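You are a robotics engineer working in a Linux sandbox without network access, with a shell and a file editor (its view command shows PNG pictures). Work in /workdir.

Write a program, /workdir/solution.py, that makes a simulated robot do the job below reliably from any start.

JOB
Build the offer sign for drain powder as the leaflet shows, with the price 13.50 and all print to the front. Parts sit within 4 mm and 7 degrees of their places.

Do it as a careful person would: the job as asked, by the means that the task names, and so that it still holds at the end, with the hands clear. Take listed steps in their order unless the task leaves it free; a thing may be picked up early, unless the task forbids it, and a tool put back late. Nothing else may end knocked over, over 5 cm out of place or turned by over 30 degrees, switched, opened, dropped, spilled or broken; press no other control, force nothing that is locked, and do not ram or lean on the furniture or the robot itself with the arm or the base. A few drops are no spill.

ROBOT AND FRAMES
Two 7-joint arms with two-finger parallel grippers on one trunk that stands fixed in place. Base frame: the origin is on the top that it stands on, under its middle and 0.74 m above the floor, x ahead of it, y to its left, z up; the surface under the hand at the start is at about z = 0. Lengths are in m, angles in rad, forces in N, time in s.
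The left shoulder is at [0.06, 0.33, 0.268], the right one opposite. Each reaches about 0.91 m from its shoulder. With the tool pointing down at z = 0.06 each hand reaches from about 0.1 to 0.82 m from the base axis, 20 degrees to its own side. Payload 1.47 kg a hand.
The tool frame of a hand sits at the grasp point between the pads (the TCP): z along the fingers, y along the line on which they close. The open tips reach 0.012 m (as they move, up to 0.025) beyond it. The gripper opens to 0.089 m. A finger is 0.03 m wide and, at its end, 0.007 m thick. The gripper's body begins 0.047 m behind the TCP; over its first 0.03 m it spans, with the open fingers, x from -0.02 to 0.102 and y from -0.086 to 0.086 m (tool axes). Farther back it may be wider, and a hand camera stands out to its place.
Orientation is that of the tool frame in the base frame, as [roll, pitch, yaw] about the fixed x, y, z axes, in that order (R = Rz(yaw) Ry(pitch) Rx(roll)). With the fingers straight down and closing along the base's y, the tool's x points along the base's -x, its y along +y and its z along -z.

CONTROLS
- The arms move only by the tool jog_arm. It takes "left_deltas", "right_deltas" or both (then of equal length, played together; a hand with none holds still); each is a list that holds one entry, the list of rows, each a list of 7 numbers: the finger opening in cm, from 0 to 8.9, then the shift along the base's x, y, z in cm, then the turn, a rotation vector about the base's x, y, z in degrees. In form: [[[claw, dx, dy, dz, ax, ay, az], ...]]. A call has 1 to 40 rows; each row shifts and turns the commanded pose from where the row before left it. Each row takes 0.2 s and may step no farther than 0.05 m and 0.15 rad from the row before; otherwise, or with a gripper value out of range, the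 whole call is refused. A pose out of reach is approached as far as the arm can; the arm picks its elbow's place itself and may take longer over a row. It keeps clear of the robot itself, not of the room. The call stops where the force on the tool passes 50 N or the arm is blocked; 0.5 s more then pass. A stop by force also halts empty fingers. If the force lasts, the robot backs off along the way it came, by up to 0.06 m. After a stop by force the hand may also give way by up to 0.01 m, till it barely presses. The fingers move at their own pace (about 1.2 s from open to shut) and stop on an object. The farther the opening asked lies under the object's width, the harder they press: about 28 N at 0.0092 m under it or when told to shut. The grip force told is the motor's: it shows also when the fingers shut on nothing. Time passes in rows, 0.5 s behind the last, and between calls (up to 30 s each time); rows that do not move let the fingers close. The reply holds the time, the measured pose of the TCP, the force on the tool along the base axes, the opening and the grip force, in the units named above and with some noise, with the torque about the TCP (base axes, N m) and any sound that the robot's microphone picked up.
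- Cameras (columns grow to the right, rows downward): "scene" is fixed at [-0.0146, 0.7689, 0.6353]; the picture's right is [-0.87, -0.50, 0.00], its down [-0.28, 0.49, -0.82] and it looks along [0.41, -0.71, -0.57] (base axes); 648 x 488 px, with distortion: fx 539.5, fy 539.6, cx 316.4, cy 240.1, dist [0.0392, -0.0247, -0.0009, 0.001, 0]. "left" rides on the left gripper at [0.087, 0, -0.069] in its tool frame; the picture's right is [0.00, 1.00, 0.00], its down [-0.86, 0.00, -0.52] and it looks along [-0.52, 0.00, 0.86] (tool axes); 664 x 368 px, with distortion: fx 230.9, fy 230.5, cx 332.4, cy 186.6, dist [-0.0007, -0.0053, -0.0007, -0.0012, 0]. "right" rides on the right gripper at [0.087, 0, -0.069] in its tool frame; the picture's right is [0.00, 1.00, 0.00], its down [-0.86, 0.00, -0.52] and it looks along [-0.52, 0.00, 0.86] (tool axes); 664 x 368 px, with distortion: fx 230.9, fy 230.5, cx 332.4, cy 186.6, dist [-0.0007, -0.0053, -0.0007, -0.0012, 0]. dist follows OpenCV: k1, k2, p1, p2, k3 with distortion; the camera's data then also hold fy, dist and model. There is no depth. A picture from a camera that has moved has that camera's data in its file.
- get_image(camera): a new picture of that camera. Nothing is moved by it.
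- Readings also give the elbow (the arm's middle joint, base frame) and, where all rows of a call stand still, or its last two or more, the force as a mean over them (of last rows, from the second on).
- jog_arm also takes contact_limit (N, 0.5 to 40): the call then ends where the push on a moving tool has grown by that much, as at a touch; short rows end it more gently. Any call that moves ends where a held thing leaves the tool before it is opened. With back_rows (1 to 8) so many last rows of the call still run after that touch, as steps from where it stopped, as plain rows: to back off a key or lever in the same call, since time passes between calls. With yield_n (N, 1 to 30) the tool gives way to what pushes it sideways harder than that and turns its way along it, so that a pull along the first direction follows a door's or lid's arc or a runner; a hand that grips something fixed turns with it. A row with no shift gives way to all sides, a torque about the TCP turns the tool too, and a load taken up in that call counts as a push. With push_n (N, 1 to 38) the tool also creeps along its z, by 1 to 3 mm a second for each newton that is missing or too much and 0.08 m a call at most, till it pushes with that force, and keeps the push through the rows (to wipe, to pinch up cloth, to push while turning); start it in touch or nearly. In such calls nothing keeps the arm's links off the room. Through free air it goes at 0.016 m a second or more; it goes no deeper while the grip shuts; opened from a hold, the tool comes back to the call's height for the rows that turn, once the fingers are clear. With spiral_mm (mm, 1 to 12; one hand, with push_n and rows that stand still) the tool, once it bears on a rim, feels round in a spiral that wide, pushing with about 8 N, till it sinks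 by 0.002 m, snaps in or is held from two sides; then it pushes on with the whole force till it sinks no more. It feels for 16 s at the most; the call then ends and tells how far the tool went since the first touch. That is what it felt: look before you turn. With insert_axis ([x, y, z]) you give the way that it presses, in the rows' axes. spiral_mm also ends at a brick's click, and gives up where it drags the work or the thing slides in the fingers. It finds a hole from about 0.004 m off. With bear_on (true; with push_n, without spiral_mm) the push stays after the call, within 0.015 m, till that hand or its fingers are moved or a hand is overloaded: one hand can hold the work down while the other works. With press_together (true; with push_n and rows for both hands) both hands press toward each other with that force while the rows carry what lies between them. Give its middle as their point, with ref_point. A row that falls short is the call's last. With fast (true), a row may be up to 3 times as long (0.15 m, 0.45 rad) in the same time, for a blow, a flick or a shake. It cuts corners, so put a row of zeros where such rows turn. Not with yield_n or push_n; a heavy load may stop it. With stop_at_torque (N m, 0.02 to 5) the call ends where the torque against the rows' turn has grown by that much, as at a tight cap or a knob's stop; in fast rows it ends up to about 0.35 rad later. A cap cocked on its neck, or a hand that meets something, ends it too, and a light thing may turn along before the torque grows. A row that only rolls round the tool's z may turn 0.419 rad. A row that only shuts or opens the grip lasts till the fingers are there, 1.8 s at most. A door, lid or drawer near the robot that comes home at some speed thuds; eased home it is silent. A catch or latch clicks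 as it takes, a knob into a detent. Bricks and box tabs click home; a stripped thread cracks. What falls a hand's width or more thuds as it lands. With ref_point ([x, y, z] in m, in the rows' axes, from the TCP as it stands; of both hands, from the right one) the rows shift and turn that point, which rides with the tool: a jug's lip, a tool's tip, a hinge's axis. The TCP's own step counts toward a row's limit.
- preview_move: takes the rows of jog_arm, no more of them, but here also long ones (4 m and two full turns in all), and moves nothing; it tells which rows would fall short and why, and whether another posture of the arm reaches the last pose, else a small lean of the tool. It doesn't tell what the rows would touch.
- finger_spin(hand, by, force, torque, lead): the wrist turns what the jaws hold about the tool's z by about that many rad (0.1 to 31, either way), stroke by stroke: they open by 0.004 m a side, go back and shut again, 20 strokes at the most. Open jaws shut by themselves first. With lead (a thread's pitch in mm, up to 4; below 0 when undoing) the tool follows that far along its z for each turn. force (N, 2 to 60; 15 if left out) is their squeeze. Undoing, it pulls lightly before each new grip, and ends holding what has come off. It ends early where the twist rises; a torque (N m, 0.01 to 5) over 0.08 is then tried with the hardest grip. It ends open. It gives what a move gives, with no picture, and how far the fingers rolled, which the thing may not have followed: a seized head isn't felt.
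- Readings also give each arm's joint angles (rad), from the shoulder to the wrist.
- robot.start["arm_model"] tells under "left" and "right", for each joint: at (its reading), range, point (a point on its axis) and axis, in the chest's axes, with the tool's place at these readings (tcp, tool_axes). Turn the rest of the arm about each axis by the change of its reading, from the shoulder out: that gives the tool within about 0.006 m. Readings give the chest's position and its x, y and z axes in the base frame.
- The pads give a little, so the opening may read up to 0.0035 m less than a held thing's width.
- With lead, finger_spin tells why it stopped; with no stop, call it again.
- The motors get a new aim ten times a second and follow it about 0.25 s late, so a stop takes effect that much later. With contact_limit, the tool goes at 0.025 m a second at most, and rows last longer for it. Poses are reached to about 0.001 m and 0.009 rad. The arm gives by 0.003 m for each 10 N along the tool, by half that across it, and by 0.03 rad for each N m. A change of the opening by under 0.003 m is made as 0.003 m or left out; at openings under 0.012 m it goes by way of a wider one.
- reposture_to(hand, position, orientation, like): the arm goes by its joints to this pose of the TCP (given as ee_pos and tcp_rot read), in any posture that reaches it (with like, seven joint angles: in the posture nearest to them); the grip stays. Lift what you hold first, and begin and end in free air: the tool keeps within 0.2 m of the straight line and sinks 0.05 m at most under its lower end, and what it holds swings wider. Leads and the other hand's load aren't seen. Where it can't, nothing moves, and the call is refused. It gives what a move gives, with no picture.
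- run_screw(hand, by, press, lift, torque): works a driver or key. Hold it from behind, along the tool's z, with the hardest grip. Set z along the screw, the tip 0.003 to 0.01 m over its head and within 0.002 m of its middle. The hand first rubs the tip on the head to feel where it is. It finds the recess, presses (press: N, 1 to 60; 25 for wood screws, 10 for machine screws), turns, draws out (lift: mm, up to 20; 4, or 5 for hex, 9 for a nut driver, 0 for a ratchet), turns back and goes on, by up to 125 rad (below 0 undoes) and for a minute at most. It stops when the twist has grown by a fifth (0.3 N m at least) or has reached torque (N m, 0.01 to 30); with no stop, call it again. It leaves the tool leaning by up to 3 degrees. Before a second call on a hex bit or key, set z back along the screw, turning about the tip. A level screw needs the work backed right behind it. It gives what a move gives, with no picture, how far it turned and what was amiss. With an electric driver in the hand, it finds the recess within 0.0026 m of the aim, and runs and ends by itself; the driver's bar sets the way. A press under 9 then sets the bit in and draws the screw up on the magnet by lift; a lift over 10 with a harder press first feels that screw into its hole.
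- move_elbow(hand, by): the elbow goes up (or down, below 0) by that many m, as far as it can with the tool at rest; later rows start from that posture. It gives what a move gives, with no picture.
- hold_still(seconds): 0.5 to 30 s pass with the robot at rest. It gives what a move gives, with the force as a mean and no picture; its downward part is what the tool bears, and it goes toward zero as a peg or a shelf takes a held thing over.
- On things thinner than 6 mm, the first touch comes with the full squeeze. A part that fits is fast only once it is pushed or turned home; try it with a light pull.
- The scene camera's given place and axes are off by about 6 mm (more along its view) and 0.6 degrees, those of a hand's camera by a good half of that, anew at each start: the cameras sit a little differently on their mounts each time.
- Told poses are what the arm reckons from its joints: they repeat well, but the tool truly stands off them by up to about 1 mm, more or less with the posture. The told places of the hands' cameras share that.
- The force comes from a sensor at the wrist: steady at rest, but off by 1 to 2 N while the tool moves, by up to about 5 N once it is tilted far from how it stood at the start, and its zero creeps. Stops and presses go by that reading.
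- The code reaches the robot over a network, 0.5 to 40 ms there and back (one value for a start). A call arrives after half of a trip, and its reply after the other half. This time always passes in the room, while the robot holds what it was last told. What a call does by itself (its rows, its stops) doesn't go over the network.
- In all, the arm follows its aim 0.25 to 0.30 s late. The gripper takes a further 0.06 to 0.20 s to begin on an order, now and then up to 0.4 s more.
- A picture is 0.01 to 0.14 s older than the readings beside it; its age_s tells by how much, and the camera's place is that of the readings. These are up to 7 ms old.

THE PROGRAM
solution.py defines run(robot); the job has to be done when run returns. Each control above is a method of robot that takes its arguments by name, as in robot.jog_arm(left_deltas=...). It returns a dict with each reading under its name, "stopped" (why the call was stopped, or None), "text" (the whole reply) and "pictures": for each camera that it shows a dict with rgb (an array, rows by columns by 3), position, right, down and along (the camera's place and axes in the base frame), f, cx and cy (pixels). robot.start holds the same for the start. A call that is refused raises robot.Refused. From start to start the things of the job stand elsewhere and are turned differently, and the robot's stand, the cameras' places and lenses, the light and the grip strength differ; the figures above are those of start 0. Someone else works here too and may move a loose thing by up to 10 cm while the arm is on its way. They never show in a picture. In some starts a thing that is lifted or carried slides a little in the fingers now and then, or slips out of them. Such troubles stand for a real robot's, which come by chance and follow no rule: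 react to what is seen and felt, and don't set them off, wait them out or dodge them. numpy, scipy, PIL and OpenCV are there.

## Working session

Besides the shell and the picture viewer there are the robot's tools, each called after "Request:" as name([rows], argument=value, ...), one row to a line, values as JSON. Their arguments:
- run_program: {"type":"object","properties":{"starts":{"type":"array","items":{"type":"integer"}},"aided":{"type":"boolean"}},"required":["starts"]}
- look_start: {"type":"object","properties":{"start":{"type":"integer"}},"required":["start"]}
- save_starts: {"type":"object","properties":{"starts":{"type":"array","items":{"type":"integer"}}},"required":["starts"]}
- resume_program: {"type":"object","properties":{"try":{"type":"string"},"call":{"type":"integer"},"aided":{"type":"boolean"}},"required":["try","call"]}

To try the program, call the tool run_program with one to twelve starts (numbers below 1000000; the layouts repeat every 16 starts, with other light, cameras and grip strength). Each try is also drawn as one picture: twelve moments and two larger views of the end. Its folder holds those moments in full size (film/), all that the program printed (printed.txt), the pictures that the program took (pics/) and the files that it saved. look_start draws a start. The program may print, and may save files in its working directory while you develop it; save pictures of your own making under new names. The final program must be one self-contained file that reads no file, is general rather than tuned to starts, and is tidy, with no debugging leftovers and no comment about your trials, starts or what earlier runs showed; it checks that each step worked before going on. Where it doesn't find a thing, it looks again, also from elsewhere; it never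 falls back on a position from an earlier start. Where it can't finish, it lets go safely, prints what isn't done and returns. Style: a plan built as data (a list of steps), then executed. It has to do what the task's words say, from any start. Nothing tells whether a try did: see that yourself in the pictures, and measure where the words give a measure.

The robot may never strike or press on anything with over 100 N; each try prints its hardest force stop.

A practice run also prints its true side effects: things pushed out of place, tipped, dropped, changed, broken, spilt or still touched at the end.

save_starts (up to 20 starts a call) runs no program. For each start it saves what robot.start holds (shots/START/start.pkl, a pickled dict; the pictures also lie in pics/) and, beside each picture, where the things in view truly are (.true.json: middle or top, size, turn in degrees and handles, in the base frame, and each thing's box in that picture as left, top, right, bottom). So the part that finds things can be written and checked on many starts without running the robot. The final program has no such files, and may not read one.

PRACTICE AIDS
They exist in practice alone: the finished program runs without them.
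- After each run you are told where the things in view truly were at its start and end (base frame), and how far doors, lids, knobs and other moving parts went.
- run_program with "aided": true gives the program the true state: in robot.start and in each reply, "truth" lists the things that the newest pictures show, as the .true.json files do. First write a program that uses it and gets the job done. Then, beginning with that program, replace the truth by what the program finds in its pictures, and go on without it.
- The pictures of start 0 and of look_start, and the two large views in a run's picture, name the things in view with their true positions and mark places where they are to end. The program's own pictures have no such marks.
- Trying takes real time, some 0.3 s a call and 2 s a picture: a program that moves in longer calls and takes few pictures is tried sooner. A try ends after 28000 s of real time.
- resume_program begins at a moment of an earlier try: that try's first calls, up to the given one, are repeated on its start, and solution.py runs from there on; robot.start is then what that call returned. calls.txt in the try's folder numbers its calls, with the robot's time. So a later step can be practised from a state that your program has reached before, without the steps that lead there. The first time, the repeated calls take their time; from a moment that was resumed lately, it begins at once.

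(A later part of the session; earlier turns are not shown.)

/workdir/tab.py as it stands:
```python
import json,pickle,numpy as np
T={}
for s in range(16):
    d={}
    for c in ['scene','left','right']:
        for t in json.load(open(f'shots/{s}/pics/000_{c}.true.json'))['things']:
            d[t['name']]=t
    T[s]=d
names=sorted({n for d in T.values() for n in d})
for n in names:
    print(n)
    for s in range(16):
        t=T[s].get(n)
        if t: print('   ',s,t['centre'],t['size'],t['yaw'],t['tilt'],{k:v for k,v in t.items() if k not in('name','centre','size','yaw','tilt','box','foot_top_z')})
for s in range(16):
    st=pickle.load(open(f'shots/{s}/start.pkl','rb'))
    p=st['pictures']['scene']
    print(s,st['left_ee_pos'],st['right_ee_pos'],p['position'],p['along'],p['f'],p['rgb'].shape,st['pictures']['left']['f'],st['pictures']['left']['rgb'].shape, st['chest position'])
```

```bash
cd /workdir; cat dev/x_drop.py; cat dev/f0.py dev/f1.py dev/f1.sh; cat dev/sum.sh; cat dev/ld.py
```

```text
def run(robot):
    job = Job(robot); job.survey(); kit = job.kit
    rng = np.random.default_rng(int(abs(robot.start['left_ee_pos'][0] * 1e4 + robot.start['pictures']['left']['rgb'].sum())))
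    fit_of = {f.part: f for f in FITTINGS}
    build = rng.random() < 0.5
    order = ['drain powder card', 'post', 'head', 'figure 1', 'figure 3', 'figure 5', 'offer card']
    for name in order:
        part, f = kit[name], fit_of[name]
        try:
            if build and name in order[:3]:
                job.assemble(f); continue
            if not kit[f.host].located:
                f = f._replace(host='base', seat=(0, 0, 0.13))
            job.take(part, f, False)
            arm = part.parent
            way = (kit[f.host].pose[:3, 3] - arm.aim[:3, 3]) * (1, 1, 0)
            pose = raised(frame(way * rng.uniform(0.05, 0.9)) @ arm.aim, 0.055)
            job.travel(arm, pose @ frame(turn=(0, 0, rng.uniform(-.3, .3))))
            arm.claw = part.size[1] + 0.02
            for _ in range(2):
                arm.jog([[arm.claw * 100, *(way / np.linalg.norm(way) * 2.5), 0, 0, 0]] * 2) if arm.width < arm.claw - .005 else 0
            spot = arm.pose[:3, 3]; part.put(None); arm.set_claw(OPEN)
            poses = [hand_down(*spot[:2], 0.3, yaw) @ frame((0.04, 0, 0)) for yaw in np.radians([-180, -90, 0, 90])]
            ns = []
            for shot in itertools.islice(job.looks([(a, p) for a in (arm, arm.other) for p in poses]), 4): ns.append(job.rig.n)
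            log('DROPPED', name.replace(' ', '_'), *spot[:2], *ns)
        except Trouble as t:
            log('trouble', name, t)
            for a in job.arms:
                if job.held_by(a): a.set_claw(OPEN); job.held_by(a).put(None)
exec(open('/workdir/dev/ld.py').read())
def drops(pat='runs/032_start*', only=None):
    for d in sorted(glob.glob(pat)):
        job=None; earlier=[]
        for l in open(d+'/log.txt'):
            if l.startswith('DROPPED'):
                _,name,x,y,*ns=l.split(); name=name.replace('_',' ')
                if only and not any(o in name for o in only): earlier.append(name); continue
                shots=[]; T={}
                for n in ns:
                    job,s=moment(f'{d}/s{int(n):03d}.pkl',job); shots.append(s); T.update({t['name']:t for t in job.rig.state['truth']})
                yield d.split('start')[1],job,job.kit[name],np.array([float(x),float(y)]),shots,T.get(TN.get(name,name)),[T[TN.get(e,e)] for e in earlier if TN.get(e,e) in T]
                earlier.append(name)
if __name__=='__main__':
    ims=[]; out=[]
    for d,job,part,spot,shots,t,_ in drops():
        if t is None: out.append(f'{d} {part.name} unseen'); continue
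        c=np.array(t['centre']); out.append(f"{d} {part.name[:8]} {np.linalg.norm(c[:2]-spot)*1000:.0f}mm z{c[2]*1000:.0f} t{t['tilt']}")
        best=max(shots,key=lambda s:(s.sight(c[None]+(0,0,.004),job.scene.bodies)[1][0],-np.linalg.norm(s.camera[:3,3]-c)))
        p=best.project(c)[0]; r=70 if max(part.size)>.15 else 45
        im=cv2.getRectSubPix(np.clip(best.lens['rgb']*1.3,0,255).astype(np.uint8),(2*r,2*r),tuple(map(float,p)))
        im=cv2.resize(im,(160,160),interpolation=cv2.INTER_CUBIC); cv2.putText(im,d,(2,12),0,.45,(0,255,0),1); ims.append(im)
    print('; '.join(out)); print(t); grid(ims,8)
__name__='x'
exec(open('/workdir/dev/f0.py').read())
import time
def masks(job,earlier,t):
    b=[beam(a.points[0]*[1,1,0],a.points[0]*[1,1,0]+[0,0,.03],.09) for a in job.arms]
    if job.scene.leaflet is not None: b.append((job.scene.leaflet[0],job.scene.leaflet[1]+(.02,.015,.01)))
    for e in earlier:
        if np.linalg.norm(np.subtract(e['centre'],t['centre']))>(max(e['size'])+max(t['size']))/2*.75 or max(e['size'])<.07 and np.linalg.norm(np.subtract(e['centre'],t['centre']))>.04:
            r=max(e['size'])*.52; lo,hi=e['foot_top_z']; b.append((frame(e['centre']),np.array([r,r,(hi-lo)/2])))
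    return b
ims=[]; out=[]
for d,job,part,spot,shots,t,earlier in drops(sys.argv[1] if len(sys.argv)>1 else 'runs/032_start*'):
    if t is None: continue
    c=np.array(t['centre']); t0=time.time(); bodies=job.scene.bodies
    ok=job.scene.search_fallen(shots,part,masks(job,earlier,t))
    if not ok: out.append(f'{d} {part.name} notfound BAD'); continue
    m,n=outline_match(shots,part,job.scene.bodies); place=part.place; cs=[]
    for turn in np.pi*np.eye(4,3,-1):
        part.place=place@part.about_middle(turn); cs.append(max(print_contrast(s,part,job.scene.bodies) for s in shots))
    part.place=place; k=job.scene.read_print(shots,part); p=part.pose
    k=f"{int(k)} [{' '.join(f'{v:.2f}' for v in sorted(cs)[::-1][:2])}] up{p[2,2]:.1f}/{np.cos(np.radians(t['tilt'])):.1f} front{-p[2,1]:.1f}"
    err=np.linalg.norm(apply(p,(0,0,part.size[2]/2))-c)*1000; tilt=np.degrees(np.arccos(abs(p[2,2])))
    out.append(f"{d} {part.name[:4]}{part.name[-1]} k{k} {m:.2f}/{n:.0f} e{err:.0f} t{tilt-min(t['tilt'],180-t['tilt']):.0f}"+(' BAD' if err>5 else ''))
    pickle.dump(p,open(f'/tmp/fallen_{d}_{part.name}.pkl','wb'))
print('; '.join(out), time.time()-t0)
cd /workdir; (OMP_NUM_THREADS=1 python3 dev/f1.py 'runs/032_start1*' > /tmp/o1 2>&1 &  OMP_NUM_THREADS=1 python3 dev/f1.py 'runs/032_start[3-9]' > /tmp/o2 2>&1; wait); cat /tmp/o1 /tmp/o2 | tr ';' '\n' > /tmp/o; grep -E "BAD|Error|line" /tmp/o | tr '\n' ';'; echo; echo good: $(grep -v BAD /tmp/o | grep -o '[01]\.[0-9]*/' | tr -d / | sort | tr '\n' ' ')
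#!/bin/bash
# summary of the logs of a run number
for d in $(ls -d /workdir/runs/$1_start* | sort -t t -k3 -V); do echo "== $(basename $d) $(grep -c '^Done' $d/log.txt) done; stops $(grep -c 'STOP' $d/log.txt) graze $(grep -c GRAZE $d/log.txt)"; grep -E "left the tool|INEXACT|DRAW|NOWAY|CANNOT|(follow|shows|search|held) False|NONE|While|Stopped|PUTBACK|SEEK|sound|not clear" $d/log.txt | cut -c1-${2:-200}; done
import sys, pickle, glob, os
os.environ['OMP_NUM_THREADS']='1'
import numpy as np, cv2
src=''.join(open(f'/workdir/dev/{p}').read() for p in sorted(os.listdir('/workdir/dev')) if p[0]=='p' and p[1].isdigit() and p.endswith('.py'))
exec(compile(src,'sol','exec'))
np.set_printoptions(precision=1, suppress=True, linewidth=200)
TN = {'base': 'sign base', 'head': 'sign head', 'post': 'sign post', **{f'figure {d}': f'figure {w} tile' for d, w in zip('0123578', 'zero one two three five seven eight'.split())}}
class FakeRobot:
    class Refused(Exception): pass
def moment(path, job=None):
    d=pickle.load(open(path,'rb'))
    if job is None:
        r=FakeRobot(); r.start=d['state']; job=Job(r)
    job.rig.state=dict(d['state'])
    old=list(job.kit.values()) if not hasattr(job,'_orig') else job._orig
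    job._orig=old
    fresh=make_kit()
    job.kit.clear()
    for name,boxes,slots,par,place in d['kit']:
        twin=fresh.get(name) or make_kit()['tile 0' if name.startswith('figure ') else 'product card 0']
        twin.name=name; job.kit[name]=twin
    for name,boxes,slots,par,place in d['kit']:
        b=job.kit[name]; b.place=place; b.parent=None if par is None else job.rig.arms.get(par) or job.kit[par]
    job.scene.leaflet=d.get('leaflet'); job.scene.wobbly=[job.kit[n] for n in d['wobbly']]
    for a in job.arms:
        a.mount,a.calibrated=d['mounts'][a.side]; a.aim=a.pose
    shot=Shot(d['pic'],job.rig.arms[d['side']])
    return job,shot
def truth(job,body):
    return {t['name']: t for t in job.rig.state.get('truth', [])}.get(TN.get(body.name, body.name))
def versus(job, body):
    t = truth(job,body)
    if not t or not body.located: return ''
    c = apply(body.pose, (0, 0, t['size'][2] / 2))
    return f"{body.name} err {(c - t['centre']) * 1000} yaw {(np.degrees(heading(body.pose)) - t['yaw'] + 90) % 180 - 90:.1f} tilt {t['tilt']}"
def draw(shot, bodies, allb, scale=2, crop=None, gain=1.6):
    im=cv2.resize(np.clip(shot.lens['rgb']*gain,0,255).astype(np.uint8),None,fx=scale,fy=scale,interpolation=cv2.INTER_CUBIC)
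    for b in bodies:
        t=trace(shot,b,allb,1.5)
        px=shot.project(apply(shot.pose_of(b),t.points))[0]
        for p in px: cv2.circle(im,tuple(int(round(v)) for v in (p+.5)*scale-.5),1,(0,255,0),-1)
    if crop: x0,y0,x1,y1=crop; im=im[y0*scale:y1*scale,x0*scale:x1*scale]
    return im
def grid(ims,cols,out='/workdir/a.png'):
    h=max(i.shape[0] for i in ims); w=max(i.shape[1] for i in ims)
    G=np.zeros((h*((len(ims)+cols-1)//cols),w*cols,3),np.uint8)
    for k,i in enumerate(ims): G[k//cols*h:k//cols*h+i.shape[0],k%cols*w:k%cols*w+i.shape[1]]=i
    cv2.imwrite(out,G[...,::-1])
```

```bash
cd /workdir; ls runs | sed 's/_start.*//' | sort | uniq -c | tr '\n' ' '; echo; cat dev/slides.py; python3 dev/slides.py 026 029 030 2>&1 | cut -c1-220 | tail -45; cat dev/k3.py
```

```text
      1 002       1 003       1 004       1 005       1 006       1 007       1 008       8 009       8 010       3 011       1 012       8 013      12 014       1 015       2 016       1 017       1 018       2 019       8 020       1 021       1 022       1 023       2 024       2 025      12 026       4 027       2 028      12 029      12 030       1 031       8 032 
import sys,re,glob
for d in sorted(sum([glob.glob(f'/workdir/runs/{r}_start*') for r in sys.argv[1:]],[]),key=lambda d:(d.split('/')[-1][:3],int(d.split('start')[1]))):
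    out=[]; 
    for l in open(d+'/log.txt'):
        if m:=re.search(r'choose_hold (.*?) (left|right) shift (\S+)',l): out.append('| '+{'drain powder card':'c','post':'p','head':'H','offer card':'O'}.get(m[1],m[1][-1]+':')+('' if m[3] in('0','-0') else f'({m[3]})'))
        elif m:=re.search(r'\] held .*err \[(.*?)\].*tilt (\d+)',l):
            z=float(m[1].split()[2]); v=(f'{z:.0f}' if abs(z)>1.7 else '.')+(f'/{m[2]}°' if int(m[2])>2 else '')
            if len(out)<2 or out[-1]!=v or out[-2]!=v: out.append(v)
        elif m:=re.search(r'left the tool.*\[(.*?)\] w',l): out.append(f'DROP@{float(m[1].split()[2]):.0f}')
        elif 'follow False' in l and re.search(r' 0\.[0-2]\d ',l): out.append('MOVED')
    print(d.split('/')[-1],' '.join(out)[:230])
026_start16 | c . . | p . . | H 23 DROP@228 | H . . | 1: . . | 3: DROP@110 | 3: DROP@215
026_start17 | c . . | p . . | H . . | 1: . . | 3: . . | 5: . . | 0: . . | O . . 16 16 16/3° 16/3° 16/4° 16/4° 16/3° ./3° ./3° ./4° ./4° ./5° ./5° ./7° ./7° -48/6° -48/5° -48/4° -48/3° -48/3° -48/5° -48/5°
026_start18 | c(-12) . . | p . . | H(-30) DROP@203
026_start19 | c 3 2 . . | p 2 3 . | H . . | 1: . . | 3: . . | 5: 2 3 | 0: . . | O . .
026_start21 | c . . | p . . | H . -2/11° | H . . | 1: . . | 3: 2 2 | 5: . . | 0: . . | O . 2
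026_start23 | c . . | p . 2 | H DROP@68 | H . . | 1: . . | 3: . . | 5: . . 2 2/3° 2/3° 2/4° | 0: . . | O . .
026_start24 | c 6 7 . | p 2 5 | H . 6 | 1: 3 4 | 3: . . | 5: . . | 0: . . | O 3 2
026_start25 | c . . | p . . | H . . | 1: . . | 3: . . | 5: . . | 0: . . | O . .
026_start26 | c 23 23 . | p 12 12 | H . 4 DROP@203 | H MOVED | H | H | H | H
026_start27 | c . . | p . . | H | H(12) MOVED | H(-30) . 10/20° | H(-30) . 15/25° | H(-30) . 11/22° | H(-30) DROP@69 | H(-30) . 5/5° | 1: . . | 3: 4 4 | 5: 4 4 | 0: . . | O . .
026_start28 | c . . | p . . | H . . | 1: . . | 3: . . | 5: . . | 0: . . | O . .
026_start30 | c . . | p . . | H . 4 | 1: . . | 3: . . | 5: 3/4° 2/4° | 0: . . | O . 6
029_start16 | c . . 4 4 5 . | p . . | H . . | 1: . . 2 2 | 3: . . DROP@186 | 3: . . 2 | 5: . . 4 4 | 0: . . | O . .
029_start17 | c . . | p . . | H . . | 1: . . | 3: . . | 5: . . | 0: . . | O . .
029_start26 | c . . | p . . | H MOVED | H . . 4 | 1: . . | 3: . . | 5: . . | 0: . . | O . . 5 4
029_start32 | c . . | p . . | H . . | 1: . . 11 11 3 3 | 3: . . 4 4 | 5: . . 3 3 | 0: . . | O . .
029_start33 | c . . | p . 15 | p . . | H . . | 1: . . 4 4 | 3: . . 2 3 | 5: . . | 0: . . 2 2 | O . .
029_start34 | c(-12) . . DROP@160 | p . . | H(-24) | H . . 9 | 1: . . | 3: . -2 . . | 5: . 9 14 13 14 . | 0: . 34 | 0: . . | O . . DROP@406
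029_start35 | c . . | p . 4 4 | H . . | 1: . . | 3: . . | 5: . . | 0: . . | O . . 2 2
029_start36 | c . . | p . . | H MOVED | H . . DROP@252 | H . . DROP@256 | H . . | 1: . . DROP@217 | 1: . 8 | 1: . . | 3: . . 2 3 | 5: . . | 0: . . 4 4 | O . .
029_start37 | c . . | p . . | H . . ./4° | 1: . . | 3: . . | 5: . . | 0: . . | O . .
029_start38 | c . . | p . . | H . . | 1: . . -2 . | 3: . . | 5: . . | 0: . . | O . .
029_start39 | c . . | p . . | H MOVED | H . . | 1: . . | 3: . . | 5: . . | 0: . . | O . .
029_start40 | c . . | p . . | H . . | 1: . . -2 . | 3: . . | 5: . . | 0: . . | O . .
030_start41 | c . . | p . . | p . . | p . . | p . . | H . . | 1: . . | 3: . . DROP@345
030_start42 | c . . | p . . 2 . . 4 3 3 4 3 4 3 3 | H . . | 1: . . | 3: . . | 5: . . | 0: . 33 | 0: . . | O . . 6 6
030_start43 | c . . | p . . | H | H . .
030_start44 | c . . | p . . | H . . DROP@184 | H . . | 1: . . | 3: . . | 5: . . 3 4 | 0: . . | O . . 5 5
030_start45 | c . . | p . . | H . . | 1: . . | 3: . . | 5: . . | 0: . . | O . .
030_start46 | c . . | p . . | H . . | 1: . . | 3: . . | 5: . . | 0: . . | O . .
030_start47 | c . . | p . . | p . . | p . . | H(12) | H(24) | H(36) | H . . | 1: . . | 3: . . DROP@344
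030_start52 | c . . | p . . | H . . | 1: . . | 3: . . | 5: . . | 0: . . | O . .
030_start53 | c . . | p . . | p . . | H . . ./4° | 1: . . | 3: . . | 5: . . | 0: . . | O . .
030_start54 | c . 27 | c . . 3 2 | p . . | H . . | 1: . . | 3: . . | 5: . . | 0: . . | O . .
030_start55 | c . . 5 5 6 . | p . . 2 2 . 2 2 . | H . . DROP@200 | H ./180° ./180° | H ./180° 35/179° DROP@65 | H MOVED | H ./180° ./180° 10/179° | H ./180° ./180° | H ./180° ./180° DROP@198 | H MOVED | H ./180° 31/180° 
030_start56 | c . . | p . . | H . . | 1: . . | 3: . . | 5: . . | 0: . 20 | 0: . . | O . 12 | O . .
exec(open('/workdir/dev/off.py').read()+open('/workdir/dev/p4_job.py').read())
Arm.can_move=lambda s,g: True
def setup(L):
    rig,shots,truth,sc=loadcal(L); job=Job.__new__(Job); job.rig,job.scene,job.kit,job.arms=rig,sc,sc.kit,list(rig.arms.values())
    sc.leaflet=seek_leaflet([s for s in shots.values() if s.camera[0,2]>.4 and s.camera[2,3]>.4],sc.bodies)
    sum(sc.read_cards(s) for s in shots.values())
    for k,d in enumerate('5820317'): sc.rename(sc.kit[f'tile {k}'],f'figure {d}')
    return job
def say(c):
    return 'NONE' if c[1] is None else f"{c[1].side[0]}{'+' if c[2][0,0]<0 else '-'} s{(c[2]@frame((0,0,PAD_MIDDLE)))[0,3]*1000:.0f} p{np.degrees(np.arccos(-c[2][2,2])):.0f} {c[0]:.1f}"
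def plan(job,f):
    part,host=job.kit[f.part],job.kit[f.host]; seat=host.pose@frame(f.seat); holds=carrying_holds(part,f.grip)
    c=job.choose_hold(part,holds,[part.pose,seat]); out=say(c)
    if c[1] is None and f.part=='head':
        t0=time.time(); c=job.choose_hold(part,holds_for(part,f.grip,(0,20,40,55),np.arange(-0.072,0.073,0.012)),[part.pose]); out='DRAW '+say(c)
        if c[1]:
            arm=c[1]; tool=arm.aim=part.pose@c[2]; job.rig.state=dict(job.rig.state)
            job.rig.state[f'{arm.side}_ee_pos']=tool[:3,3]; job.rig.state[f'{arm.side}_tcp_rot']=Rotation.from_matrix(tool[:3,:3]).as_euler('xyz')
            part.put(part.pose,arm); way=job.way_out(arm,part,holds,seat)
            if way is None: out+=' NOWAY'; part.put(part.pose)
            else: part.put(way@part.pose); out+=f' {way[:2,3]} '+say(job.choose_hold(part,holds,[part.pose,seat]))
        out+=f' {time.time()-t0:.0f}s'
    return out
if __name__=='__main__':
  for L in map(int,sys.argv[1:]):
    job=setup(L); out=[]
    for f in FITTINGS:
        out.append(plan(job,f)); job.kit[f.part].parent,job.kit[f.part].place=job.kit[f.host],frame(f.seat)
    print(L,*out,sep=' | ')
```

```bash
cd /workdir; python3 dev/f0.py 2>&1 | cut -c1-2500; python3 tab.py | cut -c1-200 | head -20
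```

```text
1 drain po 22mm z16 t54; 1 post 60mm z34 t99; 1 head 95mm z17 t90; 1 figure 1 22mm z47 t1; 1 figure 3 199mm z3 t90; 1 figure 5 219mm z3 t90; 1 offer ca 121mm z15 t99; 10 drain po 169mm z26 t180; 10 post 113mm z36 t90; 10 head 54mm z20 t0; 10 figure 1 150mm z17 t90; 10 figure 3 28mm z3 t90; 10 figure 5 55mm z12 t84; 10 offer ca 39mm z29 t86; 12 figure 1 55mm z3 t90; 12 figure 3 24mm z33 t0; 12 figure 5 39mm z33 t3; 12 offer ca 59mm z20 t102; 3 figure 1 38mm z3 t90; 3 figure 3 44mm z21 t90; 3 figure 5 18mm z3 t90; 3 offer ca 312mm z24 t90; 4 drain po 81mm z2 t90; 4 post 62mm z20 t90; 4 figure 1 34mm z21 t90; 4 figure 3 25mm z26 t90; 4 figure 5 12mm z33 t1; 4 offer ca 79mm z11 t82; 6 figure 1 200mm z17 t90; 6 figure 3 29mm z17 t90; 6 figure 5 426mm z3 t90; 6 offer ca 103mm z16 t99; 8 figure 1 192mm z3 t90; 8 figure 3 60mm z3 t90; 8 figure 5 64mm z3 t90; 8 offer ca 89mm z13 t99; 9 drain po 50mm z11 t112; 9 post 95mm z6 t90; 9 head 119mm z20 t180; 9 figure 1 39mm z10 t85; 9 figure 3 48mm z47 t0; 9 figure 5 66mm z3 t90; 9 offer ca 159mm z29 t90
{'name': 'offer card', 'centre': [0.39, 0.005, 0.029], 'size': [0.16, 0.003, 0.125], 'yaw': -162.0, 'tilt': 90, 'foot_top_z': [0.0, 0.058]}
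card holder
    0 [0.425, -0.176, 0.011] [0.245, 0.1, 0.022] -80.0 0 {}
    1 [0.392, -0.2, 0.011] [0.245, 0.1, 0.022] -107.0 0 {}
    2 [0.304, -0.38, 0.011] [0.245, 0.1, 0.022] -92.0 0 {}
    3 [0.363, -0.39, 0.011] [0.245, 0.1, 0.022] -76.0 0 {}
    4 [0.404, -0.182, 0.011] [0.245, 0.1, 0.022] -104.0 0 {}
    5 [0.407, -0.449, 0.011] [0.245, 0.1, 0.022] -103.0 0 {}
    6 [0.356, -0.21, 0.011] [0.245, 0.1, 0.022] -97.0 0 {}
    7 [0.301, -0.304, 0.011] [0.245, 0.1, 0.022] -103.0 0 {}
    8 [0.309, -0.225, 0.011] [0.245, 0.1, 0.022] -106.0 0 {}
    9 [0.427, -0.237, 0.011] [0.245, 0.1, 0.022] -86.0 0 {}
    10 [0.395, -0.231, 0.011] [0.245, 0.1, 0.022] -106.0 0 {}
    11 [0.354, -0.374, 0.011] [0.245, 0.1, 0.022] -93.0 0 {}
    12 [0.449, -0.182, 0.011] [0.245, 0.1, 0.022] -86.0 0 {}
    13 [0.414, -0.485, 0.011] [0.245, 0.1, 0.022] -95.0 0 {}
    14 [0.376, -0.224, 0.011] [0.245, 0.1, 0.022] -79.0 0 {}
    15 [0.442, -0.369, 0.011] [0.245, 0.1, 0.022] -85.0 0 {}
drain powder card
    0 [0.381, -0.123, 0.036] [0.1, 0.003, 0.052] -80.0 0 {}
    1 [0.375, -0.133, 0.036] [0.1, 0.003, 0.052] -107.0 0 {}Exception ignored on flushing sys.stdout:
BrokenPipeError: [Errno 32] Broken pipe
```

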